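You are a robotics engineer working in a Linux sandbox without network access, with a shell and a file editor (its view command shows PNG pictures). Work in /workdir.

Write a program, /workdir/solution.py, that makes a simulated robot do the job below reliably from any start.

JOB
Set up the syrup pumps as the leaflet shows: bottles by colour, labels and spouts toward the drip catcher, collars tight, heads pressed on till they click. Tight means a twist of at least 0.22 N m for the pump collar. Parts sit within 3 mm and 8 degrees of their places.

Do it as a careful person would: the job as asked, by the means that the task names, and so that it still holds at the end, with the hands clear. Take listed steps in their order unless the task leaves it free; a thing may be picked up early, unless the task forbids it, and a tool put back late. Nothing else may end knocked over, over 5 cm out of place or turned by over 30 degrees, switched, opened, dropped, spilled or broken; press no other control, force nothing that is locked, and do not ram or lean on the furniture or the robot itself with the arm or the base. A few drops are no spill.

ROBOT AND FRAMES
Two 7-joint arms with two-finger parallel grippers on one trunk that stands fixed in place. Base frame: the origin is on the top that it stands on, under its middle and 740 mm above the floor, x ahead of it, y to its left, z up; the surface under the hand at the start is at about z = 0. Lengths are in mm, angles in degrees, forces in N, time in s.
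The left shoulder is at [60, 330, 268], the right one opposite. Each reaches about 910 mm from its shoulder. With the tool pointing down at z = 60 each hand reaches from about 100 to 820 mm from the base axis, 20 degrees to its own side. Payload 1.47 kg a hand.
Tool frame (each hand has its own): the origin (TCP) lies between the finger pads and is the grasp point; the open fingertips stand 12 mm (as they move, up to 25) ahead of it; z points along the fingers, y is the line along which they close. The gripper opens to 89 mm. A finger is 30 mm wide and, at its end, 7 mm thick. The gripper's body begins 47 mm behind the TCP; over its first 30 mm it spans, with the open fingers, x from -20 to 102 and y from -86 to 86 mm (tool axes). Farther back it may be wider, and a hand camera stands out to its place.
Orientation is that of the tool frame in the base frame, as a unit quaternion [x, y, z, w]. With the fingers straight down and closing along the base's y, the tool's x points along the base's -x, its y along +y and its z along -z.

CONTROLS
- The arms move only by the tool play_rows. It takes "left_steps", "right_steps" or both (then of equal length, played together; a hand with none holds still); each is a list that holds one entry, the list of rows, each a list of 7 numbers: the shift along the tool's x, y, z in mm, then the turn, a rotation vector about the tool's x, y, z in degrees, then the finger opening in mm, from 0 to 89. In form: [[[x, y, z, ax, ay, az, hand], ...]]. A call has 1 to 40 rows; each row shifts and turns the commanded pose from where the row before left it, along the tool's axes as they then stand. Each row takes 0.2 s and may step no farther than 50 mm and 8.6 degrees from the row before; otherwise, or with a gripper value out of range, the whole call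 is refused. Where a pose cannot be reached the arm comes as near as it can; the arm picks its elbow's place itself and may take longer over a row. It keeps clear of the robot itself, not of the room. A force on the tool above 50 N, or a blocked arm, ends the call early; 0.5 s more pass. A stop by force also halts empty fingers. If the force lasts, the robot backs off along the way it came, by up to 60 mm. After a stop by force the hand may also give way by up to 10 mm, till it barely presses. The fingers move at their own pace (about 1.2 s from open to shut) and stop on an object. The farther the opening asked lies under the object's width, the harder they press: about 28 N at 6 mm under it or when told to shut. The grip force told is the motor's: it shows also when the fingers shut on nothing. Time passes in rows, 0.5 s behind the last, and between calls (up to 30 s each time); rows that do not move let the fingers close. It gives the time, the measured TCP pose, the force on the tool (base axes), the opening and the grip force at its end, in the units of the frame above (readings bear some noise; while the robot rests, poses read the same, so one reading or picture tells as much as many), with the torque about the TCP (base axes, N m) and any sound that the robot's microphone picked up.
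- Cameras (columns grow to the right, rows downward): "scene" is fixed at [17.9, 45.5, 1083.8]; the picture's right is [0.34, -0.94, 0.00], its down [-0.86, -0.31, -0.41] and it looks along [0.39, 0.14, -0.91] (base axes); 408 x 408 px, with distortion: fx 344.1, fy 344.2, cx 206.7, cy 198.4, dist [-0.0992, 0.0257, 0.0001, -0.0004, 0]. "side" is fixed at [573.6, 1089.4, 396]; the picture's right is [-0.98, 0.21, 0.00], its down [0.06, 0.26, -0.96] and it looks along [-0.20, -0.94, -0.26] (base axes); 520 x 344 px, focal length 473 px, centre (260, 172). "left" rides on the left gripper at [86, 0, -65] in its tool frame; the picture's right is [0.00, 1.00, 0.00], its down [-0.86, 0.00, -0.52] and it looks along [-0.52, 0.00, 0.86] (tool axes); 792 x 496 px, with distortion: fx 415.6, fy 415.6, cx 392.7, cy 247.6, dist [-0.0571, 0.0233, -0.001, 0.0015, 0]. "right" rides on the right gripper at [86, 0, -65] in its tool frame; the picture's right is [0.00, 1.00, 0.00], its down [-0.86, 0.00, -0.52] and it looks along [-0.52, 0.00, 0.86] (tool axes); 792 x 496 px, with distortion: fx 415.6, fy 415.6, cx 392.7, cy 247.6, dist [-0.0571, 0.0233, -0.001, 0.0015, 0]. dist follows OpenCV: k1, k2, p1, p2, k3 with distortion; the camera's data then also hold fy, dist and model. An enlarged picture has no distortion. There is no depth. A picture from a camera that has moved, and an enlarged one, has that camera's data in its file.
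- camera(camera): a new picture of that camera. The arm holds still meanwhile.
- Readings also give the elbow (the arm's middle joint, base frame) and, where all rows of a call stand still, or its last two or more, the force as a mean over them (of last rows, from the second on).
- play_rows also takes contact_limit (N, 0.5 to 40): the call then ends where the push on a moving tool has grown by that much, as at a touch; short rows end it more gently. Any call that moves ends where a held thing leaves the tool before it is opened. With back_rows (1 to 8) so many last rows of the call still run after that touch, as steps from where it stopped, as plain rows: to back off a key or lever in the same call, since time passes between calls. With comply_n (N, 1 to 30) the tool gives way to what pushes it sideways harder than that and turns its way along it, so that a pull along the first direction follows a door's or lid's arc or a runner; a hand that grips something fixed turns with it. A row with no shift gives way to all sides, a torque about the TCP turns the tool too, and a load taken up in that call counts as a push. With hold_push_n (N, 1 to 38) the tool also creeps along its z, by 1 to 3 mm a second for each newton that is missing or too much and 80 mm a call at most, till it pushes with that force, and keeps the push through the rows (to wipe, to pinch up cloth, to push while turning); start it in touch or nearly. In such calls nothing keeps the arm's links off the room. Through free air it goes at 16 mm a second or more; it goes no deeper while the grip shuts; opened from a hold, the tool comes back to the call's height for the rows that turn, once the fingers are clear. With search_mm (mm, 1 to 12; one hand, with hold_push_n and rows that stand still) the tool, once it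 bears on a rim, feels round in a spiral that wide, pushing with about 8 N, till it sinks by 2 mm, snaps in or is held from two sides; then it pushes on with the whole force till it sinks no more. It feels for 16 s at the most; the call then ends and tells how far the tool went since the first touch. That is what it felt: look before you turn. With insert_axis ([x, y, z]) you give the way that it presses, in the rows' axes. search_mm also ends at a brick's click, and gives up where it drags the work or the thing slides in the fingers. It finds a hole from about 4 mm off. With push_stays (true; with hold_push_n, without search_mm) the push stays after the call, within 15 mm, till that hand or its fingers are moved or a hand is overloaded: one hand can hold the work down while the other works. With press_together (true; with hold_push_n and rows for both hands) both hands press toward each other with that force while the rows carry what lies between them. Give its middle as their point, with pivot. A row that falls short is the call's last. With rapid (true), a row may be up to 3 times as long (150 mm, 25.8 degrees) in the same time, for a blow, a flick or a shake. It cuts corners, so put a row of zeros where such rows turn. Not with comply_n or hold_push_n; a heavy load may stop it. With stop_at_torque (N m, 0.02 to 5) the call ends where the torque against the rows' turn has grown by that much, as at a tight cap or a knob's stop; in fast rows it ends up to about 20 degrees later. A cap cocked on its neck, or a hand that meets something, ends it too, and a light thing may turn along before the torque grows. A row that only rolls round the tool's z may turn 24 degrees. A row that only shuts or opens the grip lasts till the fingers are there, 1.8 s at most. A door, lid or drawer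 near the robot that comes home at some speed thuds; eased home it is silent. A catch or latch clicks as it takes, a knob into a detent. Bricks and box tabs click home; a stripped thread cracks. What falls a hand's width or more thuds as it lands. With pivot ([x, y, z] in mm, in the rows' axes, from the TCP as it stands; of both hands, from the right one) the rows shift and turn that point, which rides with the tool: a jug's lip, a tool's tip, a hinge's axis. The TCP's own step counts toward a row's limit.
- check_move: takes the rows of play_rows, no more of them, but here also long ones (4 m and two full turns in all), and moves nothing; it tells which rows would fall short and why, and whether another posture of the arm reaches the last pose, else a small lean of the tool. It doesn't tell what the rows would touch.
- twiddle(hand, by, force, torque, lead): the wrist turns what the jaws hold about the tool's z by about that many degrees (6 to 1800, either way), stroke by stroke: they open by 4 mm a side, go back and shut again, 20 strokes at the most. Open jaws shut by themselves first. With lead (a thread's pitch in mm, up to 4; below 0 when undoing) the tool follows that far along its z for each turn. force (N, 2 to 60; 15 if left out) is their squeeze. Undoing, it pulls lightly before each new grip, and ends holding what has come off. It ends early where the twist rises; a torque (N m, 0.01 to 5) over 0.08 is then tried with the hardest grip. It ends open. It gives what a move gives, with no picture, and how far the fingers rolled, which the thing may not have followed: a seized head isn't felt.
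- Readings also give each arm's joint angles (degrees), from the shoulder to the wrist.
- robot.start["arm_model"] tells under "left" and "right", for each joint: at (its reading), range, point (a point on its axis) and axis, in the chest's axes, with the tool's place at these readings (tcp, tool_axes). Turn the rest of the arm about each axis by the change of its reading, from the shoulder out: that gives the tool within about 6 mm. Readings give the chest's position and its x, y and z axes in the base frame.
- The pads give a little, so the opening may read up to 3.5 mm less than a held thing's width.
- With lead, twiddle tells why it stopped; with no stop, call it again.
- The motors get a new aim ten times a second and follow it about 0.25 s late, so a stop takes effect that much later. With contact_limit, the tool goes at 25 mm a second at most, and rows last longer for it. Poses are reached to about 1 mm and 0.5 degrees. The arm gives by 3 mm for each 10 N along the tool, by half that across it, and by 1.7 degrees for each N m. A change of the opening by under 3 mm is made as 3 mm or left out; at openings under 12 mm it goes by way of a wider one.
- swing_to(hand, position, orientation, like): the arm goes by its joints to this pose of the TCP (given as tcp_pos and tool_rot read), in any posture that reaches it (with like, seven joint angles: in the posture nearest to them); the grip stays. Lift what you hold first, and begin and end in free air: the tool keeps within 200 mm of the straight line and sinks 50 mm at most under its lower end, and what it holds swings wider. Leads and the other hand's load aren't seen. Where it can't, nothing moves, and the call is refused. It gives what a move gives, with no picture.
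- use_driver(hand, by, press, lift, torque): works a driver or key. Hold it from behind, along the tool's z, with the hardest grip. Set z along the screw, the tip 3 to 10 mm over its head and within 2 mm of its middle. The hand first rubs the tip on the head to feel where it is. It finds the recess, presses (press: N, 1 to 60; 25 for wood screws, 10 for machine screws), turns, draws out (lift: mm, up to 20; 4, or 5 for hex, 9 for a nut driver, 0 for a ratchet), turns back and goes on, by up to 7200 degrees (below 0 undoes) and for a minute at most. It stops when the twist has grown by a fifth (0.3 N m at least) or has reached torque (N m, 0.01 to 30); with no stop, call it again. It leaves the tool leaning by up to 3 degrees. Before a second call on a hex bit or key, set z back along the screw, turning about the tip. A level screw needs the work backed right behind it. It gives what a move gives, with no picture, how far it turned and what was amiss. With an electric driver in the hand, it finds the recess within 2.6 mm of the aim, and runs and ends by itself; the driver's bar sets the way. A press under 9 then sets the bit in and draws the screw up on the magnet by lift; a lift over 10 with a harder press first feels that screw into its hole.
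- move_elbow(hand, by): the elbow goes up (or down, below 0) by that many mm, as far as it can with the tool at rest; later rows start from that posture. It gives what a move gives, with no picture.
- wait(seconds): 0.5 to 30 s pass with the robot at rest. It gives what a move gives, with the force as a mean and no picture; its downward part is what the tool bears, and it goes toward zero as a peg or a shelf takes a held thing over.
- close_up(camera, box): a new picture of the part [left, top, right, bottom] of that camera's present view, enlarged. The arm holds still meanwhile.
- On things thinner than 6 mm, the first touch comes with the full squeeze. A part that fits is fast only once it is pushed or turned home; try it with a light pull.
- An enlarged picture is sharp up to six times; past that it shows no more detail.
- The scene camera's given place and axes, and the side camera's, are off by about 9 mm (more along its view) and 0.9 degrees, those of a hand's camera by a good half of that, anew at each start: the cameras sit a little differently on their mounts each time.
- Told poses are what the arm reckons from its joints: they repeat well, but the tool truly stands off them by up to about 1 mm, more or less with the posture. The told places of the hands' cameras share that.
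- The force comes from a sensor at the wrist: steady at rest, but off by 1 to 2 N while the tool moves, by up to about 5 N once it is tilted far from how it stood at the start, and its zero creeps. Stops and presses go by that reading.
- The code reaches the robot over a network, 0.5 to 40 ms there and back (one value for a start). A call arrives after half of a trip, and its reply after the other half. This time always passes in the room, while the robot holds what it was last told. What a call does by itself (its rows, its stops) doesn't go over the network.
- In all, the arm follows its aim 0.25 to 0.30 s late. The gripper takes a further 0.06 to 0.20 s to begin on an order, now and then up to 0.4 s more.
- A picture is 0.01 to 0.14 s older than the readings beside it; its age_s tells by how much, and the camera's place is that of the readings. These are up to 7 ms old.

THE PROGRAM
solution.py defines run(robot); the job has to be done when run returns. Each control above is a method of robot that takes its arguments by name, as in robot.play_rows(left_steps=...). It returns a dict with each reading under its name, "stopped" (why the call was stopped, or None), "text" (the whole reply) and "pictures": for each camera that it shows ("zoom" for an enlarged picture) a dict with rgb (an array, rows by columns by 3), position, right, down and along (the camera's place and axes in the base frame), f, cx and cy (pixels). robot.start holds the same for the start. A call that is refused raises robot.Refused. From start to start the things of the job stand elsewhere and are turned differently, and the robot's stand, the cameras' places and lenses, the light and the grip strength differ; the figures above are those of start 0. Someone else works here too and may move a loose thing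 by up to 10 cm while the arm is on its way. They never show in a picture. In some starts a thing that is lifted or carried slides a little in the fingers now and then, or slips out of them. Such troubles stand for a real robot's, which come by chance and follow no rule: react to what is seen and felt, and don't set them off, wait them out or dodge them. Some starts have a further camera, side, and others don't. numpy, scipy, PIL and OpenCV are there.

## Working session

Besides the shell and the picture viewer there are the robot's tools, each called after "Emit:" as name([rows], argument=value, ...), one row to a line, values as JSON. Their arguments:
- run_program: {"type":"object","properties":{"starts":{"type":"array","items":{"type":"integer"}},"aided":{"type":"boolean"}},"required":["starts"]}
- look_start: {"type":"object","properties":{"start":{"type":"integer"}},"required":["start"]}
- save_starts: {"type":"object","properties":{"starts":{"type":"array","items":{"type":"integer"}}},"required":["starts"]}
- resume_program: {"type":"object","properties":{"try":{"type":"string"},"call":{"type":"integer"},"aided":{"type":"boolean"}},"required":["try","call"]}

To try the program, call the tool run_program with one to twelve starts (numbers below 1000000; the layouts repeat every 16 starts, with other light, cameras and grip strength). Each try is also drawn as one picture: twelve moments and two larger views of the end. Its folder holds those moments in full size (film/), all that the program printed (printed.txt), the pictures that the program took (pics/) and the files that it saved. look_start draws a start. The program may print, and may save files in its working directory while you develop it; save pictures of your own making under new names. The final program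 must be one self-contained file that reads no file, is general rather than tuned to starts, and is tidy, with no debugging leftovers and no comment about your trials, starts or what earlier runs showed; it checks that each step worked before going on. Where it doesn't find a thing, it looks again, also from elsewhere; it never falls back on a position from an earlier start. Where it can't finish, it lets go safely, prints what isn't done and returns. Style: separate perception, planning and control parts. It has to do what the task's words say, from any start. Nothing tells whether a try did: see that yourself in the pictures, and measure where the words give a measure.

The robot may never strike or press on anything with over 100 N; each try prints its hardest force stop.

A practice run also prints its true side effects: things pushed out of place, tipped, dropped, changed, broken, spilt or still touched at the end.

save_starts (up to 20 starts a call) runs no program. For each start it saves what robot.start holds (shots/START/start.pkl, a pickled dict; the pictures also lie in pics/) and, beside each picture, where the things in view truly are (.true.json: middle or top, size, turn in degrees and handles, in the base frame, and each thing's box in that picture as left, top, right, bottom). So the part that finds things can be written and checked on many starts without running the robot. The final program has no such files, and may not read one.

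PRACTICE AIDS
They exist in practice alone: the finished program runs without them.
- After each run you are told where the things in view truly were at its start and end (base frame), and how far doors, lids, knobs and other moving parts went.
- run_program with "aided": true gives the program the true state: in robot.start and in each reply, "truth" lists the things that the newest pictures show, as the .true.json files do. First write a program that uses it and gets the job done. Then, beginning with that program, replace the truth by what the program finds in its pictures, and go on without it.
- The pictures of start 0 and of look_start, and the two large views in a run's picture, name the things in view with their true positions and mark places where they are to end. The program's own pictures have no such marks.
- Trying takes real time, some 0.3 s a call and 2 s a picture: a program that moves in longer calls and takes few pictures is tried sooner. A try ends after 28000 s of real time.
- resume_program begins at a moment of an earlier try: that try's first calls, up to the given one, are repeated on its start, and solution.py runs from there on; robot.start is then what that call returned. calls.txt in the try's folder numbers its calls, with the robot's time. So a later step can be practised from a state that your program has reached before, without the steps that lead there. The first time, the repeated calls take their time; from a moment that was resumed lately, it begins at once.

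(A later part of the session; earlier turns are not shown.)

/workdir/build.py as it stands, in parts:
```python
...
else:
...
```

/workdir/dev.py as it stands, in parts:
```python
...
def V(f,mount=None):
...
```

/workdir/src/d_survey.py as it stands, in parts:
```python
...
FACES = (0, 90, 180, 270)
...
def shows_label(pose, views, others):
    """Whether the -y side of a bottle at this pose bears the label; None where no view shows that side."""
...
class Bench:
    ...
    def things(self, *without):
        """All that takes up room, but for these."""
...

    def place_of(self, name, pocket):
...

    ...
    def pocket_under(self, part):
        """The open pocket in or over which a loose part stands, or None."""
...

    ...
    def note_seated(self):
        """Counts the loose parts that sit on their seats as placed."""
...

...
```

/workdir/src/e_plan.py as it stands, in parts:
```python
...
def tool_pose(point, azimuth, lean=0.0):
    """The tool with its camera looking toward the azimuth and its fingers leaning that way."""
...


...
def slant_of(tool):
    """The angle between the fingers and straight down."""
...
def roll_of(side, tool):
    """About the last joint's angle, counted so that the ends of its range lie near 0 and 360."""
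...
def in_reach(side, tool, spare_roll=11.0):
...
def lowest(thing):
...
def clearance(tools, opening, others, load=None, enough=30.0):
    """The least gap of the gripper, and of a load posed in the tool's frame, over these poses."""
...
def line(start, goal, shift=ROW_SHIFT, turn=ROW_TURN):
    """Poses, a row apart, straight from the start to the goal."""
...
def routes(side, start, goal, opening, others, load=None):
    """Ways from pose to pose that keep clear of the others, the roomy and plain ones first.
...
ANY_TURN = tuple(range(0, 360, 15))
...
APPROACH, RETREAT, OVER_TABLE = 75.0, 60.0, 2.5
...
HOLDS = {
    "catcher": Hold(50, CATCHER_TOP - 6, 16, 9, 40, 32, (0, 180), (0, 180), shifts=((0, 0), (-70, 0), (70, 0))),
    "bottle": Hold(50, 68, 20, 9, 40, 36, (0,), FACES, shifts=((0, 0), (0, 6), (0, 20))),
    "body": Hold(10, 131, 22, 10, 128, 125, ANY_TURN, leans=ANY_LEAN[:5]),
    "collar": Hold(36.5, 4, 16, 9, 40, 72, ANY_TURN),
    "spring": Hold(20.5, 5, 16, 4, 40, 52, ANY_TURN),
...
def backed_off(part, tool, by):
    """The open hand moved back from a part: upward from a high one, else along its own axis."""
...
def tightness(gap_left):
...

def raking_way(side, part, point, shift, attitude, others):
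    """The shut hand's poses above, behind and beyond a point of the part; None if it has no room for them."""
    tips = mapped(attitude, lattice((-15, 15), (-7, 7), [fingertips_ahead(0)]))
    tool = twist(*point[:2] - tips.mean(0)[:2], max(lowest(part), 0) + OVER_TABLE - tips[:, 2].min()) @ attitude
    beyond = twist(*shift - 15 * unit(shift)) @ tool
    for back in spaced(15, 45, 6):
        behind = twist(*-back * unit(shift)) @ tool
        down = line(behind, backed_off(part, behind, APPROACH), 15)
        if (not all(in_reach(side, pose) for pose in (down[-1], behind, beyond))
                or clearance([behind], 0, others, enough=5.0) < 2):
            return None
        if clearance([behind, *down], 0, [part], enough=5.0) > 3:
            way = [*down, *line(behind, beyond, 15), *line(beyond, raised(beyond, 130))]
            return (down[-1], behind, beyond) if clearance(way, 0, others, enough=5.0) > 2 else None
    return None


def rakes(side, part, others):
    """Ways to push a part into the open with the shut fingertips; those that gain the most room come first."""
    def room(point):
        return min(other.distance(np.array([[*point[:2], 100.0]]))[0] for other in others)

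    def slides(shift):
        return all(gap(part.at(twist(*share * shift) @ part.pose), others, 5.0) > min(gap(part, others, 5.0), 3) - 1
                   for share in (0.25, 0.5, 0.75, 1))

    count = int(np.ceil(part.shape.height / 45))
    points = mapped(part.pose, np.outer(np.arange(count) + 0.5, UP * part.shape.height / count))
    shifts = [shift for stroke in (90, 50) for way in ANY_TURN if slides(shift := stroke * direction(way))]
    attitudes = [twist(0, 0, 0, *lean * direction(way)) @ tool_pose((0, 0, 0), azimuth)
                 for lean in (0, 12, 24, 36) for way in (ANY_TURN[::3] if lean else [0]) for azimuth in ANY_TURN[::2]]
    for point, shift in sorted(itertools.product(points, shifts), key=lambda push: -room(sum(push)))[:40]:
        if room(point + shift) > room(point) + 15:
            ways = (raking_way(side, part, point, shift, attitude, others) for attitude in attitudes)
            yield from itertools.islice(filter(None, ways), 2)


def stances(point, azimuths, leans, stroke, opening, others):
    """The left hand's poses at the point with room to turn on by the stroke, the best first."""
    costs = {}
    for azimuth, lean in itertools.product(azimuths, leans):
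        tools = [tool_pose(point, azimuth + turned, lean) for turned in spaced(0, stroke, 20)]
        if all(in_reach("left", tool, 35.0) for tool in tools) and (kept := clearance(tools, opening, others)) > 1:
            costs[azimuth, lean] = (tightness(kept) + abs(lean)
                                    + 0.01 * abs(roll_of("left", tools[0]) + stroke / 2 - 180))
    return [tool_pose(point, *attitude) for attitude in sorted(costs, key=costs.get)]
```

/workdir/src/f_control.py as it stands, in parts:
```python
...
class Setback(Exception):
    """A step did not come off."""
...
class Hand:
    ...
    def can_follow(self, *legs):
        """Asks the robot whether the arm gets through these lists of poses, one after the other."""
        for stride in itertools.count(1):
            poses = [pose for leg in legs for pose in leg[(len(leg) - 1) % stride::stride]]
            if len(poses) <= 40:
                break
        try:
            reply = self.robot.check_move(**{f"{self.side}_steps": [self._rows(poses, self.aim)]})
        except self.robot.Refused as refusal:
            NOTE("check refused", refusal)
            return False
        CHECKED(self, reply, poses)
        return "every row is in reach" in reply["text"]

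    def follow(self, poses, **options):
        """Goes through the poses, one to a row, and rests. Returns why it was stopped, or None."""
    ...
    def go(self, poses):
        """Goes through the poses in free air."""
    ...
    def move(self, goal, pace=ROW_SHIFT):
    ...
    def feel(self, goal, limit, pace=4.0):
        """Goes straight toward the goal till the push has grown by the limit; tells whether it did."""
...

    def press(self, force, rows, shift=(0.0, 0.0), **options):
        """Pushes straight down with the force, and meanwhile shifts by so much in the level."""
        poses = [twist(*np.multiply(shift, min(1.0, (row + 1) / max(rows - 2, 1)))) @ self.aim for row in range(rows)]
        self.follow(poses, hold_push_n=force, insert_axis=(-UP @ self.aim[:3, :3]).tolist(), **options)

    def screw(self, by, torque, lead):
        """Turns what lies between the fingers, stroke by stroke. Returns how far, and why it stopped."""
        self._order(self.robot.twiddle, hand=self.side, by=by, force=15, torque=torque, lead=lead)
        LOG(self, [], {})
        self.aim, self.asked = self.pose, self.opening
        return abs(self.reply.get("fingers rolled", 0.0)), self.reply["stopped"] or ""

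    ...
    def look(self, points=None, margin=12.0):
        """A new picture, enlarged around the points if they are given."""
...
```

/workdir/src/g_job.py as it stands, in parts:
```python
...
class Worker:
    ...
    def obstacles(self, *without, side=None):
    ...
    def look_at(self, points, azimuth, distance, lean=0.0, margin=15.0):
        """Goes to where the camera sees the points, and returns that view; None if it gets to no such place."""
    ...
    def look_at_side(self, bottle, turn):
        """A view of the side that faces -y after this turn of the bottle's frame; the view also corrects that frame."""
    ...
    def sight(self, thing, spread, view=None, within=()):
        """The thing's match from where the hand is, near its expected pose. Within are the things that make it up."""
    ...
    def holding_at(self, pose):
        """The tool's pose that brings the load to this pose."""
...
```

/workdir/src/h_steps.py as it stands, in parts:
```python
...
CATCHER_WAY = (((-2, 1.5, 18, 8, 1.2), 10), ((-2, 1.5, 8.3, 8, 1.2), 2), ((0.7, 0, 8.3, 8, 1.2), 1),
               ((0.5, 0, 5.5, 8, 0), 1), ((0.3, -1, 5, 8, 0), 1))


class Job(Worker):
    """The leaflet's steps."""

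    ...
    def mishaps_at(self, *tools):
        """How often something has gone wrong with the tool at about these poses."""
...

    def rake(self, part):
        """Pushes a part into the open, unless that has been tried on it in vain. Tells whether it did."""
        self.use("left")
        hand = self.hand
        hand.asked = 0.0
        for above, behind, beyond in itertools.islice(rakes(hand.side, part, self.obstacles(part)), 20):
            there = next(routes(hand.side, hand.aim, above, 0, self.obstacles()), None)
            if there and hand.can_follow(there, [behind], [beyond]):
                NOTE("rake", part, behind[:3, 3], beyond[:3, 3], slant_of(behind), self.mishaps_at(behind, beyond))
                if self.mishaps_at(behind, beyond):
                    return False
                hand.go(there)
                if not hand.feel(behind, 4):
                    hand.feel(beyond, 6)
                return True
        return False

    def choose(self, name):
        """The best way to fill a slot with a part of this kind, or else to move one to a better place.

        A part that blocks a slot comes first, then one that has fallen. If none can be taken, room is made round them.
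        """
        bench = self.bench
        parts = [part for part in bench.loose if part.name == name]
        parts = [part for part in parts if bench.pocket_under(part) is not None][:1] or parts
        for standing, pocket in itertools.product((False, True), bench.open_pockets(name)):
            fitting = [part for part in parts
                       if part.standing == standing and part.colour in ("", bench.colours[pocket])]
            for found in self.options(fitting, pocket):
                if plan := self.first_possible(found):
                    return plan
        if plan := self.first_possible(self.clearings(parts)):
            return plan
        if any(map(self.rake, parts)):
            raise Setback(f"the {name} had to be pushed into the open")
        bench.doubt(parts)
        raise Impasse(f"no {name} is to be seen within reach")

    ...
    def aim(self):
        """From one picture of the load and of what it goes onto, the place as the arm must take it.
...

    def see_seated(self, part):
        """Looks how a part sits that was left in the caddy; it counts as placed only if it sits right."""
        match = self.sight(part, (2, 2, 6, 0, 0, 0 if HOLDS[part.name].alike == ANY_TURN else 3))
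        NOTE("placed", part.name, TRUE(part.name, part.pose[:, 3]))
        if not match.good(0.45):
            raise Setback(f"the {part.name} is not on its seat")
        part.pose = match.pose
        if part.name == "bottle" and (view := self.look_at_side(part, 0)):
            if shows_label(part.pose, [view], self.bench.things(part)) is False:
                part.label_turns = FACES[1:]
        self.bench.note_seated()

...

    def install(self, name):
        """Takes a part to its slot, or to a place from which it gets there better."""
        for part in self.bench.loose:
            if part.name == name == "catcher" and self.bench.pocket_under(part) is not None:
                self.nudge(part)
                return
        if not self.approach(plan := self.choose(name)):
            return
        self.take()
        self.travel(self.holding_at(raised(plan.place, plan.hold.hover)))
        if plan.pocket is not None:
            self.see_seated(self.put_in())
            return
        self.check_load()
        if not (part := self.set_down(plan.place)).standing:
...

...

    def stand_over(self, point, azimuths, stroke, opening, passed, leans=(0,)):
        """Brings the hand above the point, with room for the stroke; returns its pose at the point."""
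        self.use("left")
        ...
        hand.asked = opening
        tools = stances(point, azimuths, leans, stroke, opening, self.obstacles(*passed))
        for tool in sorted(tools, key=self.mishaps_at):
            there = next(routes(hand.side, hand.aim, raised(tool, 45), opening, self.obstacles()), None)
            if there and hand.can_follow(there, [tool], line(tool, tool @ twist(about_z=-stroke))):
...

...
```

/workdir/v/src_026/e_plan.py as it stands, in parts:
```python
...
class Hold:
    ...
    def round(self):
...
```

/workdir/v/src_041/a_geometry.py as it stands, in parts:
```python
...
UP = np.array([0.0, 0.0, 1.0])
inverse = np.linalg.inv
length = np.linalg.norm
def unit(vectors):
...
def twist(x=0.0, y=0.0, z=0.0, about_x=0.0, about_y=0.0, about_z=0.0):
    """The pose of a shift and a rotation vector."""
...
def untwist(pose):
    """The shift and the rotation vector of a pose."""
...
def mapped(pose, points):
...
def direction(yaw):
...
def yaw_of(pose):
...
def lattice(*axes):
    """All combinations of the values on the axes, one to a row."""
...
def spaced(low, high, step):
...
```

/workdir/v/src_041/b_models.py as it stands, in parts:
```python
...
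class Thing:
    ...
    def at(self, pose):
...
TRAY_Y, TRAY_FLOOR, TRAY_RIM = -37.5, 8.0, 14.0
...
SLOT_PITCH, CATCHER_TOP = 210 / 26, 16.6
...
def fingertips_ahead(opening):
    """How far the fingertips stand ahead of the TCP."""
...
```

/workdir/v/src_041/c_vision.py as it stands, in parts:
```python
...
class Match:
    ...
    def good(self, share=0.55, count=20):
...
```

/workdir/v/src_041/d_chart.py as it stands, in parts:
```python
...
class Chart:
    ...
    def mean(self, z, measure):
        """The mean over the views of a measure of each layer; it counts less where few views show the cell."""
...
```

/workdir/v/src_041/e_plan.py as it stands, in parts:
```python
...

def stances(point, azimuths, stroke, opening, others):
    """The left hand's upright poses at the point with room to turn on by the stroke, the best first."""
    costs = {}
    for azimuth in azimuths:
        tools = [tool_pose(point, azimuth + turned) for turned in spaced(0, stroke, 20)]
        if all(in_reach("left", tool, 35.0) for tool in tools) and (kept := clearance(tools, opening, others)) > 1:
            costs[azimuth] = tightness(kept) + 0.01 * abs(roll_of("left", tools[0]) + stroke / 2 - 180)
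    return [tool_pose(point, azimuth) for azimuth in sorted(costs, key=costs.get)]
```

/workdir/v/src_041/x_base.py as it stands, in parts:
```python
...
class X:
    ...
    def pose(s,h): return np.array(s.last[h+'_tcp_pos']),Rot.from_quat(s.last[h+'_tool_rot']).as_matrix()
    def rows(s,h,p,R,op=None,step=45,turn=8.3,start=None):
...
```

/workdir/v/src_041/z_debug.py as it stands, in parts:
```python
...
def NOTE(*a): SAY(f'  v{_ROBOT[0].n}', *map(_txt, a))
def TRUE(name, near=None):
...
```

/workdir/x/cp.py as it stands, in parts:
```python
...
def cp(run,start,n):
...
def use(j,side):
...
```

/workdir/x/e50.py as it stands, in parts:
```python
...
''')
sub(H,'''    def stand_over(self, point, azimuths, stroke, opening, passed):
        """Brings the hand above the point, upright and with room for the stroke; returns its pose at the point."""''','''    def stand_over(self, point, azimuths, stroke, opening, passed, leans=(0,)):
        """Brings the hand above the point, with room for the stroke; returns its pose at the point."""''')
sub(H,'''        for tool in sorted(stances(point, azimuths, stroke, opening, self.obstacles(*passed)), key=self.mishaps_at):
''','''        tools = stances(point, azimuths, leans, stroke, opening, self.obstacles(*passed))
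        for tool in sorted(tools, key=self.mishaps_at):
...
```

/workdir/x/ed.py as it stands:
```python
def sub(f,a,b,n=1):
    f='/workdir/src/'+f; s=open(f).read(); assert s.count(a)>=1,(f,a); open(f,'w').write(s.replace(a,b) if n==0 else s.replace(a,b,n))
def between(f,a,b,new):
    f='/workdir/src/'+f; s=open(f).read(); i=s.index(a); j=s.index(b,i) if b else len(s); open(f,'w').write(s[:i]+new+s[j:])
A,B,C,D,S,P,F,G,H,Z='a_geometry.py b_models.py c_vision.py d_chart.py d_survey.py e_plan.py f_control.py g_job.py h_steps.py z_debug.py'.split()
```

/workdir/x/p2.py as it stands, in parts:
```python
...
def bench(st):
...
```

```bash
cd /workdir/x; cat > e51.py <<'EOF'
from ed import *
# planning: pushes
between(P,'def raking_way(','def rakes(','''PUSHING = [twist(0, 0, 0, *lean * direction(way)) @ tool_pose((0, 0, 0), azimuth)
           for lean in (0, 12, 24, 36) for way in (ANY_TURN[::3] if lean else [0]) for azimuth in ANY_TURN[::2]]


def pushing_way(part, point, shift, floor, attitude, others):
    """The shut left hand's poses above, behind and beyond a point of the part; None if it has no room for them."""
    tips = mapped(attitude, lattice((-15, 15), (-7, 7), [fingertips_ahead(0)]))
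    tool = twist(*point[:2] - tips.mean(0)[:2], floor + OVER_TABLE - tips[:, 2].min()) @ attitude
    beyond = twist(*shift - ((tips - tips.mean(0)) @ unit(shift)).max() * unit(shift)) @ tool
    for back in spaced(15, 45, 6):
        behind = twist(*-back * unit(shift)) @ tool
        down = line(behind, backed_off(part, behind, APPROACH), 15)
        if (not all(in_reach("left", pose) for pose in (down[-1], behind, beyond))
                or clearance([behind], 0, others, enough=5.0) < 2):
            return None
        if clearance([behind, *down], 0, [part], enough=5.0) > 3:
            way = [*down, *line(behind, beyond, 15)]
            return (down[-1], behind, beyond) if clearance(way, 0, others, enough=5.0) > 2 else None
    return None


def pushing_ways(part, point, shift, floor, others):
    """The ways to push a point of the part by the shift, with the fingertips just above the floor."""
    return filter(None, (pushing_way(part, point, shift, floor, attitude, others) for attitude in PUSHING))


def nudges(catcher, place, others):
    """Ways to push the catcher toward its place in the tray, first from the side where it juts out most."""
    faces = ([((110 * end, 0, 10), (-end, 0, 0)) for end in (-1, 1)]
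             + [((90 * end, 25 * edge, 10), (0, -edge, 0)) for end in (-1, 1) for edge in (-1, 1)])
    pushes = [(mapped(catcher.pose, point), mapped(place, point), place[:3, :3] @ inward) for point, inward in faces]
    for point, goal, inward in sorted(pushes, key=lambda push: (push[0] - push[1]) @ push[2]):
        if (jut := (goal - point) @ inward) > 0.5:
            yield from itertools.islice(pushing_ways(catcher, point, (jut + 1.5) * inward, TRAY_RIM, others), 6)


''')
sub(P,'def rakes(side, part, others):','def rakes(part, others):')
between(P,'    attitudes = [twist(0, 0, 0, *lean * direction(way)) @ tool_pose((0, 0, 0), azimuth)\n','    for point, shift in sorted(itertools.product(points','')
sub(P,'''            ways = (raking_way(side, part, point, shift, attitude, others) for attitude in attitudes)
            yield from itertools.islice(filter(None, ways), 2)
''','''            yield from itertools.islice(pushing_ways(part, point, shift, max(lowest(part), 0), others), 2)
''')
between(P,'def stances(',None,'''def stances(point, azimuths, stroke, opening, others):
    """The left hand's upright poses at the point with room to turn on by the stroke, the best first."""
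    costs = {}
    for azimuth in azimuths:
        tools = [tool_pose(point, azimuth + turned) for turned in spaced(0, stroke, 20)]
        if all(in_reach("left", tool, 35.0) for tool in tools) and (kept := clearance(tools, opening, others)) > 1:
            costs[azimuth] = tightness(kept) + 0.01 * abs(roll_of("left", tools[0]) + stroke / 2 - 180)
    return [tool_pose(point, azimuth) for azimuth in sorted(costs, key=costs.get)]
''')
sub(H,'''    def stand_over(self, point, azimuths, stroke, opening, passed, leans=(0,)):
        """Brings the hand above the point, with room for the stroke; returns its pose at the point."""''','''    def stand_over(self, point, azimuths, stroke, opening, passed):
        """Brings the hand above the point, upright and with room for the stroke; returns its pose at the point."""''')
sub(H,'''        tools = stances(point, azimuths, leans, stroke, opening, self.obstacles(*passed))
        for tool in sorted(tools, key=self.mishaps_at):
''','''        for tool in sorted(stances(point, azimuths, stroke, opening, self.obstacles(*passed)), key=self.mishaps_at):
''')
between(H,'    def rake(self, part):','    def choose(','''    def push(self, ways):
        """Pushes with the shut fingertips in the first possible way, unless that was tried in vain. Tells if it did."""
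        self.use("left")
        hand = self.hand
        hand.asked = 0.0
        for above, behind, beyond in itertools.islice(ways, 20):
            there = next(routes(hand.side, hand.aim, above, 0, self.obstacles()), None)
            if there and hand.can_follow(there, [behind], [beyond]):
                NOTE("push", behind[:3, 3], beyond[:3, 3], slant_of(behind), self.mishaps_at(behind, beyond))
                if self.mishaps_at(behind, beyond):
                    return False
                hand.go(there)
                if not hand.feel(behind, 4):
                    hand.feel(beyond, 6, 3.0)
                    hand.move(behind, 15)
                hand.move(above, 15)
                return True
        return False

''')
sub(H,'if any(map(self.rake, parts)):','if any(self.push(rakes(part, self.obstacles(part, side="left"))) for part in parts):')
between(H,'    def see_seated(self, part):','    def install(','''    def see_seated(self, part, view=None):
        """Looks how a part sits that was left in the caddy; it counts as placed only if it sits right."""
        view = view or self.hand.look(part.points, 12)
        match = self.sight(part, (2, 2, 6, 0, 0, 0 if HOLDS[part.name].alike == ANY_TURN else 3), view)
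        if part.name == "catcher" and not match.good(0.88):
            match = max(match, *(self.sight(part.at(part.pose @ ride), (3, 2, 1.5, 1, 0.5, 1.5), view, [part])
                                 for ride in ON_THE_RIM), key=lambda found: found.share)
        NOTE("placed", part.name, TRUE(part.name, part.pose[:, 3]))
        if not match.good(0.7 if part.name == "catcher" else 0.45):
            raise Setback(f"the {part.name} is not on its seat")
        part.pose = match.pose
        if part.name == "bottle" and (view := self.look_at_side(part, 0)):
            if shows_label(part.pose, [view], self.bench.things(part)) is False:
                part.label_turns = FACES[1:]
        self.bench.note_seated()

    def nudge(self, catcher):
        """Pushes the catcher off the tray's rim, and looks how it sits then. Tells whether there was a way to."""
        place = self.bench.place_of("catcher", 1)
        place = place @ twist(about_z=180 * round(yaw_of(inverse(place) @ catcher.pose) / 180))
        if not self.push(nudges(catcher, place, self.obstacles(catcher, side="left"))):
            return False
        catcher.pose, top = place, mapped(place, lattice((-105, 0, 105), (-20, 20), [CATCHER_TOP + 1]))
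        self.see_seated(catcher, self.look_at(top, yaw_of(self.bench.caddy.pose) + 90, 280))
        return True

''')
sub(H,'''            if part.name == name == "catcher" and self.bench.pocket_under(part) is not None:
                self.nudge(part)
                return
''','''            if part.name == name == "catcher" and self.bench.pocket_under(part) is not None and self.nudge(part):
                return
''')
sub(H,'''               ((0.5, 0, 5.5, 8, 0), 1), ((0.3, -1, 5, 8, 0), 1))
''','''               ((0.5, 0, 5.5, 8, 0), 1), ((0.3, -1, 5, 8, 0), 1))
# The catcher's poses against its seat when an end or a long side rides on the tray's rim, or all of it does.
ON_THE_RIM = [*(twist(4 * side, 0, 3, 0, -1.6 * side) for side in (-1, 1)),
              *(twist(0, 3 * side, 3, 7 * side) for side in (-1, 1))]
''')
sub(H,", or all of it does.",".")
sub(S,'''            return False
        return length(offset[:2, 3]) < 5''','''            return False
        if part.name == "catcher" and mapped(offset, part.shape.points)[:, 2].max() > CATCHER_TOP + 3.5:
            return False
        return length(offset[:2, 3]) < 5''')
between(F,'    def press(self','    def screw(','''    def press(self, force, rows, **options):
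        """Pushes straight down with the force, for so many rows."""
        self.follow([self.aim] * rows, hold_push_n=force, insert_axis=(-UP @ self.aim[:3, :3]).tolist(), **options)

''')
EOF
python3 e51.py; cd ..; python3 build.py dev; cd x; cat > q41.py <<'EOF'
from cp import *
for run,st,n,cpn in ((43,98,119,119),(44,98,126,119),(44,98,133,119)):
    j=cp(43,98,119); v=V(f'/workdir/runs/{run:03d}_start{st}/v{n:03d}.pkl')
    c=[p for p in j.bench.loose if p.name=='catcher'][0]
    place=j.bench.place_of('catcher',1); place=place@twist(about_z=180*round(yaw_of(inverse(place)@c.pose)/180)); c.pose=place
    try: j.see_seated(c,v)
    except Setback as e: print(e)
    print(untwist(inverse(place)@c.pose),list(j.bench.placed))
    import time; t=time.time()
    for w in itertools.islice(nudges(c,place,j.obstacles(c)),3): print([x[:3,3].round(1) for x in w],slant_of(w[0]))
    print(time.time()-t)
EOF
OMP_NUM_THREADS=1 python3 q41.py 2>&1 | cut -c1-200
```

```text
2927 lines
  v0 sight catcher [[186.5  263.08  14.09] yaw 57.58 tilt 0.0 share 0.65 n 220] [ 1.03  1.66  6.09 -0.    0.    0.68]
  v0 sight catcher [[183.34 257.    12.16] yaw 57.06 tilt 1.8 share 1.00 n 220] [-1.82  0.98  1.11 -0.    0.25  0.15]
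  v0 sight catcher [[188.37 264.51  13.24] yaw 56.93 tilt 1.4 share 0.53 n 220] [-0.69  0.87  2.26  0.02  0.24  0.03]
  v0 sight catcher [[189.24 262.85  10.81] yaw 57.19 tilt 6.8 share 0.54 n 220] [2.33 2.24 0.08 0.19 0.5  0.35]
  v0 sight catcher [[184.16 261.39  13.  ] yaw 56.93 tilt 6.6 share 0.51 n 220] [-1.67 -0.05  2.02 -0.42  0.07  0.02]
  v0 placed catcher ()
[-5.79  0.98  4.16 -0.    1.85  0.15] []
[array([112.3, 126.8, 114.8]), array([112.3, 142.4,  41.4]), array([119.9, 154.1,  41.4])] 11.999999999999972
[array([112.3, 126.8, 116.2]), array([112.3, 142.4,  42.8]), array([118.6, 152.2,  42.8])] 11.999999999999972
[array([112.3, 126.8, 116.5]), array([112.3, 142.4,  43.1]), array([118.7, 152.3,  43.1])] 11.999999999999972
0.06996917724609375
  v0 sight catcher [[183.9  257.74  11.2 ] yaw 55.93 tilt 0.0 share 0.58 n 219] [-4.87  0.92  3.2   0.   -0.   -0.98]
  v0 sight catcher [[184.22 256.59  12.63] yaw 56.92 tilt 1.9 share 0.95 n 220] [-1.7   0.02  1.58 -0.31  0.23  0.02]
  v0 sight catcher [[189.26 265.    11.78] yaw 55.44 tilt 1.1 share 0.51 n 220] [ 0.17  0.4   0.78 -0.09  0.55 -1.46]
  v0 sight catcher [[196.26 268.55  12.52] yaw 59.29 tilt 5.1 share 0.50 n 220] [10.94 -0.71  1.45  2.09  1.26  2.53]
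  v0 sight catcher [[186.53 265.83  13.11] yaw 56.05 tilt 7.2 share 0.49 n 218] [ 3.34  0.39  2.08  0.17  0.49 -0.92]
  v0 placed catcher ()
[-5.66  0.02  4.63 -0.31  1.83  0.02] []
[array([112.9, 126.6, 114.8]), array([112.9, 142.2,  41.4]), array([120.4, 153.8,  41.4])] 11.999999999999972
[array([112.9, 126.6, 116.2]), array([112.9, 142.2,  42.8]), array([119.1, 151.8,  42.8])] 11.999999999999972
[array([112.9, 126.6, 116.5]), array([112.9, 142.2,  43.1]), array([119.2, 152. ,  43.1])] 11.999999999999972
0.08691859245300293
  v0 sight catcher [[171.66 239.84   8.73] yaw 56.01 tilt 0.0 share 0.62 n 211] [-26.54   1.4    0.73   0.    -0.    -0.9 ]
  v0 sight catcher [[185.   256.72  11.52] yaw 57.02 tilt 1.8 share 0.96 n 220] [-1.14 -0.56  0.49 -0.07  0.21  0.11]
  v0 sight catcher [[185.79 258.08  11.64] yaw 55.58 tilt 0.9 share 0.54 n 220] [-7.53 -0.48  0.85  0.17  0.76 -1.33]
  v0 sight catcher [[187.69 255.78  11.11] yaw 56.28 tilt 6.6 share 0.46 n 220] [-4.44 -0.34  0.07  0.46  0.74 -0.54]
  v0 sight catcher [[182.14 259.45  10.96] yaw 56.42 tilt 7.8 share 0.54 n 220] [-4.39  0.32 -0.08  0.73  0.48 -0.55]
  v0 placed catcher ()
[-5.12 -0.56  3.52 -0.07  1.81  0.11] []
[array([113.8, 126.6, 114.8]), array([113.8, 142.2,  41.4]), array([121.1, 153.3,  41.4])] 11.999999999999972
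[array([113.8, 126.6, 116.2]), array([113.8, 142.2,  42.8]), array([119.8, 151.4,  42.8])] 11.999999999999972
[array([113.8, 126.6, 116.8]), array([113.8, 142.2,  43.4]), array([120.4, 152.3,  43.4])] 11.999999999999972
0.060341835021972656
```

```bash
cd /workdir; cat > x/t35.py <<'EOF'

_sl = Job.steps_left
Job.steps_left = lambda s: [x for x in _sl(s) if x[1][0] == 'catcher']
MOST_EFFORTS = 8
_pc = Job.put_catcher
_done = []
OFFS = {219: (7, 0, 0), 359: (-6, 0, 0), 263: (0, -3.5, 0), 368: (0, 2.5, 0), 428: (3, -3, 1.5), 487: (-2.5, 0, 0), 391: (12, -4, 0), 353: (0, 0, 2)}
def put_catcher(s, place):
    if not _done:
        _done.append(1)
        k = min(OFFS, key=lambda x: min(abs(x - place[0, 3]), abs(x - s.bench.caddy.pose[0, 3]) + (0 if x in (219, 359) else 99)))
        o = OFFS[k]; NOTE('OFFSET', o)
        flip = twist(about_z=180 * round(yaw_of(inverse(s.bench.caddy.pose) @ place) / 180))
        off = place @ flip @ twist(o[0], o[1], 0, 0, 0, o[2]) @ flip
        s.hand.move(s.holding_at(off @ flip @ twist(0, 0, 18, 8) @ flip), 10)
        s.hand.feel(s.holding_at(off @ flip @ twist(0, 0, 5, 8) @ flip), 4, 2)
        return True
    return _pc(s, place)
Job.put_catcher = put_catcher
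EOF
python3 build.py dev x/t35.py
```

```text
2946 lines
```

Emit:
run_program(starts=[2,8,0,5,3,15,12,6], aided=true)

```text
start 2: the program ran to its end; ended at 236 s after 130 calls; force stops 0; side effects: none; picture: runs/045_start2/film.png
truly, at the start (base frame, mm): syrup caddy middle [219.0, 241.0, 17.0], turned -123.0 degrees; drip catcher middle [255.0, -184.0, 9.0], turned -135.0 degrees; syrup bottle middle [380.0, 426.0, 64.0], turned -163.0 degrees; pump body middle [690.0, 282.0, 99.0], turned -149.0 degrees; pump spring middle [397.0, 0.0, 12.0], turned -7.0 degrees; syrup bottle middle [288.0, 499.0, 64.0], turned -95.0 degrees; pump body middle [634.0, 249.0, 99.0], turned -149.0 degrees; pump spring middle [129.0, 70.0, 12.0], turned -123.0 degrees; syrup bottle middle [393.0, 135.0, 64.0], turned -131.0 degrees; pump body middle [578.0, 216.0, 99.0], turned -149.0 degrees; pump spring middle [317.0, 16.0, 12.0], turned 115.0 degrees; pump collar middle [345.0, 67.0, 10.0], turned 28.0 degrees; pump collar middle [103.0, 7.0, 10.0], turned 37.0 degrees; pump collar middle [58.0, -113.0, 10.0], turned -155.0 degrees; pump head middle [249.0, -76.0, 14.0], turned -112.0 degrees; pump head middle [154.0, -106.0, 14.0], turned -130.0 degrees
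truly, at the end (base frame, mm): syrup caddy middle [219.0, 241.0, 17.0], turned -123.0 degrees; drip catcher middle [188.0, 262.0, 17.0], turned -123.0 degrees; syrup bottle middle [380.0, 426.0, 64.0], turned -163.0 degrees; pump body middle [690.0, 282.0, 99.0], turned -149.0 degrees; pump spring middle [397.0, 0.0, 12.0], turned -7.0 degrees; syrup bottle middle [288.0, 499.0, 64.0], turned -95.0 degrees; pump body middle [634.0, 249.0, 99.0], turned -149.0 degrees; pump spring middle [129.0, 70.0, 12.0], turned -123.0 degrees; syrup bottle middle [393.0, 135.0, 64.0], turned -131.0 degrees; pump body middle [578.0, 216.0, 99.0], turned -149.0 degrees; pump spring middle [317.0, 16.0, 12.0], turned 115.0 degrees; pump collar middle [345.0, 67.0, 10.0], turned 28.0 degrees; pump collar middle [103.0, 7.0, 10.0], turned 37.0 degrees; pump collar middle [58.0, -113.0, 10.0], turned -155.0 degrees; pump head middle [249.0, -76.0, 14.0], turned -112.0 degrees; pump head middle [154.0, -106.0, 14.0], turned -130.0 degrees

start 8: the program ran to its end; ended at 189 s after 111 calls; force stops 0; side effects: none; picture: runs/045_start8/film.png
truly, at the start (base frame, mm): syrup caddy middle [359.0, 340.0, 17.0], turned -56.0 degrees; drip catcher middle [325.0, -113.0, 9.0], turned -135.0 degrees; syrup bottle middle [587.0, 447.0, 64.0], turned -34.0 degrees; pump body middle [754.0, 328.0, 99.0], turned -149.0 degrees; pump spring middle [477.0, 59.0, 12.0], turned 53.0 degrees; syrup bottle middle [715.0, 506.0, 64.0], turned 67.0 degrees; pump body middle [698.0, 295.0, 99.0], turned -149.0 degrees; pump spring middle [216.0, 130.0, 12.0], turned 8.0 degrees; syrup bottle middle [467.0, 441.0, 64.0], turned 146.0 degrees; pump body middle [642.0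, 261.0, 99.0], turned -149.0 degrees; pump spring middle [306.0, 14.0, 12.0], turned -43.0 degrees; pump collar middle [256.0, 233.0, 10.0], turned 173.0 degrees; pump collar middle [163.0, 258.0, 10.0], turned 143.0 degrees; pump collar middle [80.0, 142.0, 10.0], turned -103.0 degrees; pump head middle [453.0, 118.0, 14.0], turned 117.0 degrees; pump head middle [199.0, 1.0, 14.0], turned -108.0 degrees
truly, at the end (base frame, mm): syrup caddy middle [359.0, 340.0, 17.0], turned -56.0 degrees; drip catcher middle [327.0, 318.0, 17.0], turned -56.0 degrees; syrup bottle middle [587.0, 447.0, 64.0], turned -34.0 degrees; pump body middle [754.0, 328.0, 99.0], turned -149.0 degrees; pump spring middle [477.0, 59.0, 12.0], turned 53.0 degrees; syrup bottle middle [715.0, 506.0, 64.0], turned 67.0 degrees; pump body middle [698.0, 295.0, 99.0], turned -149.0 degrees; pump spring middle [216.0, 130.0, 12.0], turned 8.0 degrees; syrup bottle middle [467.0, 441.0, 64.0], turned 146.0 degrees; pump body middle [642.0, 261.0, 99.0], turned -149.0 degrees; pump spring middle [306.0, 14.0, 12.0], turned -43.0 degrees; pump collar middle [256.0, 233.0, 10.0], turned 173.0 degrees; pump collar middle [163.0, 258.0, 10.0], turned 143.0 degrees; pump collar middle [80.0, 142.0, 10.0], turned -103.0 degrees; pump head middle [453.0, 118.0, 14.0], turned 117.0 degrees; pump head middle [199.0, 1.0, 14.0], turned -108.0 degrees

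start 0: the program ran to its end; ended at 189 s after 118 calls; force stops 0; side effects: none; picture: runs/045_start0/film.png
truly, at the start (base frame, mm): syrup caddy middle [282.0, 255.0, 17.0], turned -29.0 degrees; drip catcher middle [350.0, -138.0, 9.0], turned -109.0 degrees; syrup bottle middle [450.0, 520.0, 64.0], turned 22.0 degrees; pump body middle [703.0, 416.0, 99.0], turned -158.0 degrees; pump spring middle [469.0, 153.0, 12.0], turned 165.0 degrees; syrup bottle middle [547.0, 492.0, 64.0], turned -101.0 degrees; pump body middle [642.0, 392.0, 99.0], turned -158.0 degrees; pump spring middle [380.0, 71.0, 12.0], turned 176.0 degrees; syrup bottle middle [325.0, 447.0, 64.0], turned -58.0 degrees; pump body middle [582.0, 368.0, 99.0], turned -158.0 degrees; pump spring middle [202.0, 125.0, 12.0], turned 64.0 degrees; pump collar middle [119.0, 165.0, 10.0], turned 163.0 degrees; pump collar middle [157.0, 84.0, 10.0], turned 109.0 degrees; pump collar middle [171.0, -63.0, 10.0], turned 52.0 degrees; pump head middle [290.0, 27.0, 14.0], turned -122.0 degrees; pump head middle [234.0, -92.0, 14.0], turned 136.0 degrees
truly, at the end (base frame, mm): syrup caddy middle [282.0, 255.0, 17.0], turned -29.0 degrees; drip catcher middle [264.0, 223.0, 17.0], turned -29.0 degrees; syrup bottle middle [450.0, 520.0, 64.0], turned 22.0 degrees; pump body middle [703.0, 416.0, 99.0], turned -158.0 degrees; pump spring middle [469.0, 153.0, 12.0], turned 165.0 degrees; syrup bottle middle [547.0, 492.0, 64.0], turned -101.0 degrees; pump body middle [642.0, 392.0, 99.0], turned -158.0 degrees; pump spring middle [380.0, 71.0, 12.0], turned 176.0 degrees; syrup bottle middle [325.0, 447.0, 64.0], turned -58.0 degrees; pump body middle [582.0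, 368.0, 99.0], turned -158.0 degrees; pump spring middle [202.0, 125.0, 12.0], turned 64.0 degrees; pump collar middle [119.0, 165.0, 10.0], turned 163.0 degrees; pump collar middle [157.0, 84.0, 10.0], turned 109.0 degrees; pump collar middle [171.0, -63.0, 10.0], turned 52.0 degrees; pump head middle [290.0, 27.0, 14.0], turned -122.0 degrees; pump head middle [234.0, -92.0, 14.0], turned 136.0 degrees

start 5: the program ran to its end; ended at 946 s after 334 calls; force stops 0; side effects: none; picture: runs/045_start5/film.png
truly, at the start (base frame, mm): syrup caddy middle [394.0, 207.0, 17.0], turned -138.0 degrees; drip catcher middle [295.0, -147.0, 9.0], turned 41.0 degrees; syrup bottle middle [593.0, 452.0, 64.0], turned 49.0 degrees; pump body middle [716.0, 374.0, 99.0], turned -127.0 degrees; pump spring middle [266.0, 321.0, 12.0], turned -26.0 degrees; syrup bottle middle [559.0, 532.0, 64.0], turned 62.0 degrees; pump body middle [677.0, 322.0, 99.0], turned -127.0 degrees; pump spring middle [521.0, 133.0, 12.0], turned -51.0 degrees; syrup bottle middle [446.0, 448.0, 64.0], turned -93.0 degrees; pump body middle [639.0, 270.0, 99.0], turned -127.0 degrees; pump spring middle [257.0, 59.0, 12.0], turned 178.0 degrees; pump collar middle [155.0, 251.0, 10.0], turned 133.0 degrees; pump collar middle [182.0, 139.0, 10.0], turned -21.0 degrees; pump collar middle [22.0, 101.0, 10.0], turned -103.0 degrees; pump head middle [387.0, -5.0, 14.0], turned 80.0 degrees; pump head middle [240.0, -37.0, 14.0], turned -174.0 degrees
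truly, at the end (base frame, mm): syrup caddy middle [394.0, 207.0, 17.0], turned -138.0 degrees; drip catcher middle [371.0, 233.0, 20.0], turned 42.0 degrees; syrup bottle middle [593.0, 452.0, 64.0], turned 49.0 degrees; pump body middle [716.0, 374.0, 99.0], turned -127.0 degrees; pump spring middle [266.0, 321.0, 12.0], turned -26.0 degrees; syrup bottle middle [559.0, 532.0, 64.0], turned 62.0 degrees; pump body middle [677.0, 322.0, 99.0], turned -127.0 degrees; pump spring middle [521.0, 133.0, 12.0], turned -51.0 degrees; syrup bottle middle [446.0, 448.0, 64.0], turned -93.0 degrees; pump body middle [639.0, 270.0, 99.0], turned -127.0 degrees; pump spring middle [257.0, 59.0, 12.0], turned 178.0 degrees; pump collar middle [155.0, 251.0, 10.0], turned 133.0 degrees; pump collar middle [182.0, 139.0, 10.0], turned -21.0 degrees; pump collar middle [22.0, 101.0, 10.0], turned -103.0 degrees; pump head middle [387.0, -5.0, 14.0], turned 80.0 degrees; pump head middle [240.0, -37.0, 14.0], turned -174.0 degrees
Setback: no catcher is to be seen within reach.
Setback: no catcher is to be seen within reach.

start 3: the program ran to its end; ended at 188 s after 111 calls; force stops 0; side effects: none; picture: runs/045_start3/film.png
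truly, at the start (base frame, mm): syrup caddy middle [444.0, 181.0, 17.0], turned -156.0 degrees; drip catcher middle [325.0, -113.0, 9.0], turned -135.0 degrees; syrup bottle middle [410.0, 453.0, 64.0], turned -5.0 degrees; pump body middle [719.0, 392.0, 99.0], turned -137.0 degrees; pump spring middle [186.0, 228.0, 12.0], turned 21.0 degrees; syrup bottle middle [715.0, 598.0, 64.0], turned -125.0 degrees; pump body middle [671.0, 348.0, 99.0], turned -137.0 degrees; pump spring middle [302.0, 250.0, 12.0], turned 72.0 degrees; syrup bottle middle [509.0, 386.0, 64.0], turned -48.0 degrees; pump body middle [623.0, 304.0, 99.0], turned -137.0 degrees; pump spring middle [35.0, 163.0, 12.0], turned -126.0 degrees; pump collar middle [195.0, 127.0, 10.0], turned 101.0 degrees; pump collar middle [100.0, 133.0, 10.0], turned -39.0 degrees; pump collar middle [116.0, 55.0, 10.0], turned -85.0 degrees; pump head middle [282.0, 43.0, 14.0], turned -151.0 degrees; pump head middle [204.0, -38.0, 14.0], turned -170.0 degrees
truly, at the end (base frame, mm): syrup caddy middle [444.0, 181.0, 17.0], turned -156.0 degrees; drip catcher middle [429.0, 215.0, 17.0], turned -156.0 degrees; syrup bottle middle [410.0, 453.0, 64.0], turned -5.0 degrees; pump body middle [719.0, 392.0, 99.0], turned -137.0 degrees; pump spring middle [186.0, 228.0, 12.0], turned 21.0 degrees; syrup bottle middle [715.0, 598.0, 64.0], turned -125.0 degrees; pump body middle [671.0, 348.0, 99.0], turned -137.0 degrees; pump spring middle [302.0, 250.0, 12.0], turned 72.0 degrees; syrup bottle middle [509.0, 386.0, 64.0], turned -48.0 degrees; pump body middle [623.0, 304.0, 99.0], turned -137.0 degrees; pump spring middle [35.0, 163.0, 12.0], turned -126.0 degrees; pump collar middle [195.0, 127.0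, 10.0], turned 101.0 degrees; pump collar middle [100.0, 133.0, 10.0], turned -39.0 degrees; pump collar middle [116.0, 55.0, 10.0], turned -85.0 degrees; pump head middle [282.0, 43.0, 14.0], turned -151.0 degrees; pump head middle [204.0, -38.0, 14.0], turned -170.0 degrees

start 15: the program ran to its end; ended at 189 s after 112 calls; force stops 0; side effects: none; picture: runs/045_start15/film.png
truly, at the start (base frame, mm): syrup caddy middle [456.0, 172.0, 17.0], turned 125.0 degrees; drip catcher middle [365.0, -107.0, 9.0], turned -133.0 degrees; syrup bottle middle [506.0, 372.0, 64.0], turned -147.0 degrees; pump body middle [724.0, 412.0, 99.0], turned -110.0 degrees; pump spring middle [237.0, -183.0, 12.0], turned -145.0 degrees; syrup bottle middle [611.0, 511.0, 64.0], turned -99.0 degrees; pump body middle [702.0, 351.0, 99.0], turned -110.0 degrees; pump spring middle [255.0, 264.0, 12.0], turned -100.0 degrees; syrup bottle middle [388.0, 444.0, 64.0], turned 81.0 degrees; pump body middle [680.0, 290.0, 99.0], turned -110.0 degrees; pump spring middle [198.0, 61.0, 12.0], turned 73.0 degrees; pump collar middle [247.0, 158.0, 10.0], turned -167.0 degrees; pump collar middle [122.0, 104.0, 10.0], turned -136.0 degrees; pump collar middle [123.0, 17.0, 10.0], turned -144.0 degrees; pump head middle [330.0, 11.0, 14.0], turned 126.0 degrees; pump head middle [216.0, -25.0, 14.0], turned -137.0 degrees
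truly, at the end (base frame, mm): syrup caddy middle [456.0, 172.0, 17.0], turned 125.0 degrees; drip catcher middle [487.0, 194.0, 17.0], turned -55.0 degrees; syrup bottle middle [506.0, 372.0, 64.0], turned -147.0 degrees; pump body middle [724.0, 412.0, 99.0], turned -110.0 degrees; pump spring middle [237.0, -183.0, 12.0], turned -145.0 degrees; syrup bottle middle [611.0, 511.0, 64.0], turned -99.0 degrees; pump body middle [702.0, 351.0, 99.0], turned -110.0 degrees; pump spring middle [255.0, 264.0, 12.0], turned -100.0 degrees; syrup bottle middle [388.0, 444.0, 64.0], turned 81.0 degrees; pump body middle [680.0, 290.0, 99.0], turned -110.0 degrees; pump spring middle [198.0, 61.0, 12.0], turned 73.0 degrees; pump collar middle [247.0, 158.0, 10.0], turned -167.0 degrees; pump collar middle [122.0, 104.0, 10.0], turned -136.0 degrees; pump collar middle [123.0, 17.0, 10.0], turned -144.0 degrees; pump head middle [330.0, 11.0, 14.0], turned 126.0 degrees; pump head middle [216.0, -25.0, 14.0], turned -137.0 degrees

start 12: the program ran to its end; ended at 328 s after 189 calls; force stops 0; side effects: none; picture: runs/045_start12/film.png
truly, at the start (base frame, mm): syrup caddy middle [412.0, 177.0, 17.0], turned -33.0 degrees; drip catcher middle [313.0, -182.0, 9.0], turned -153.0 degrees; syrup bottle middle [432.0, 534.0, 64.0], turned -177.0 degrees; pump body middle [647.0, 360.0, 99.0], turned -115.0 degrees; pump spring middle [222.0, 284.0, 12.0], turned -63.0 degrees; syrup bottle middle [532.0, 611.0, 64.0], turned -96.0 degrees; pump body middle [619.0, 302.0, 99.0], turned -115.0 degrees; pump spring middle [107.0, 205.0, 12.0], turned -79.0 degrees; syrup bottle middle [201.0, 390.0, 64.0], turned -33.0 degrees; pump body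 middle [592.0, 243.0, 99.0], turned -115.0 degrees; pump spring middle [134.0, -93.0, 12.0], turned 42.0 degrees; pump collar middle [193.0, 197.0, 10.0], turned -109.0 degrees; pump collar middle [67.0, 124.0, 10.0], turned -137.0 degrees; pump collar middle [104.0, -48.0, 10.0], turned -77.0 degrees; pump head middle [356.0, 5.0, 14.0], turned -97.0 degrees; pump head middle [264.0, -66.0, 14.0], turned -88.0 degrees
truly, at the end (base frame, mm): syrup caddy middle [412.0, 177.0, 17.0], turned -33.0 degrees; drip catcher middle [391.0, 146.0, 17.0], turned -33.0 degrees; syrup bottle middle [432.0, 534.0, 64.0], turned -177.0 degrees; pump body middle [647.0, 360.0, 99.0], turned -115.0 degrees; pump spring middle [222.0, 284.0, 12.0], turned -63.0 degrees; syrup bottle middle [532.0, 611.0, 64.0], turned -96.0 degrees; pump body middle [619.0, 302.0, 99.0], turned -115.0 degrees; pump spring middle [107.0, 205.0, 12.0], turned -79.0 degrees; syrup bottle middle [201.0, 390.0, 64.0], turned -33.0 degrees; pump body middle [592.0, 243.0, 99.0], turned -115.0 degrees; pump spring middle [134.0, -93.0, 12.0], turned 42.0 degrees; pump collar middle [193.0, 197.0, 10.0], turned -109.0 degrees; pump collar middle [67.0, 124.0, 10.0], turned -137.0 degrees; pump collar middle [104.0, -48.0, 10.0], turned -77.0 degrees; pump head middle [356.0, 5.0, 14.0], turned -97.0 degrees; pump head middle [264.0, -66.0, 14.0], turned -88.0 degrees
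Setback: the catcher is not on its seat.

start 6: the program ran to its end; ended at 184 s after 117 calls; force stops 0; side effects: none; picture: runs/045_start6/film.png
truly, at the start (base frame, mm): syrup caddy middle [382.0, 278.0, 17.0], turned -49.0 degrees; drip catcher middle [346.0, -102.0, 9.0], turned -123.0 degrees; syrup bottle middle [612.0, 557.0, 64.0], turned 169.0 degrees; pump body middle [748.0, 387.0, 99.0], turned -124.0 degrees; pump spring middle [185.0, 134.0, 12.0], turned 60.0 degrees; syrup bottle middle [818.0, 474.0, 64.0], turned 177.0 degrees; pump body middle [711.0, 334.0, 99.0], turned -124.0 degrees; pump spring middle [502.0, 28.0, 12.0], turned 88.0 degrees; syrup bottle middle [494.0, 361.0, 64.0], turned 69.0 degrees; pump body middle [675.0, 280.0, 99.0], turned -124.0 degrees; pump spring middle [189.0, 224.0, 12.0], turned 79.0 degrees; pump collar middle [303.0, 47.0, 10.0], turned -128.0 degrees; pump collar middle [101.0, 72.0, 10.0], turned 35.0 degrees; pump collar middle [158.0, 34.0, 10.0], turned 152.0 degrees; pump head middle [279.0, -28.0, 14.0], turned -130.0 degrees; pump head middle [201.0, -56.0, 14.0], turned 116.0 degrees
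truly, at the end (base frame, mm): syrup caddy middle [382.0, 278.0, 17.0], turned -49.0 degrees; drip catcher middle [354.0, 253.0, 17.0], turned -50.0 degrees; syrup bottle middle [612.0, 557.0, 64.0], turned 169.0 degrees; pump body middle [748.0, 387.0, 99.0], turned -124.0 degrees; pump spring middle [185.0, 134.0, 12.0], turned 60.0 degrees; syrup bottle middle [818.0, 474.0, 64.0], turned 177.0 degrees; pump body middle [711.0, 334.0, 99.0], turned -124.0 degrees; pump spring middle [502.0, 28.0, 12.0], turned 88.0 degrees; syrup bottle middle [494.0, 361.0, 64.0], turned 69.0 degrees; pump body middle [675.0, 280.0, 99.0], turned -124.0 degrees; pump spring middle [189.0, 224.0, 12.0], turned 79.0 degrees; pump collar middle [303.0, 47.0, 10.0], turned -128.0 degrees; pump collar middle [101.0, 72.0, 10.0], turned 35.0 degrees; pump collar middle [158.0, 34.0, 10.0], turned 152.0 degrees; pump head middle [279.0, -28.0, 14.0], turned -130.0 degrees; pump head middle [201.0, -56.0, 14.0], turned 116.0 degrees
```

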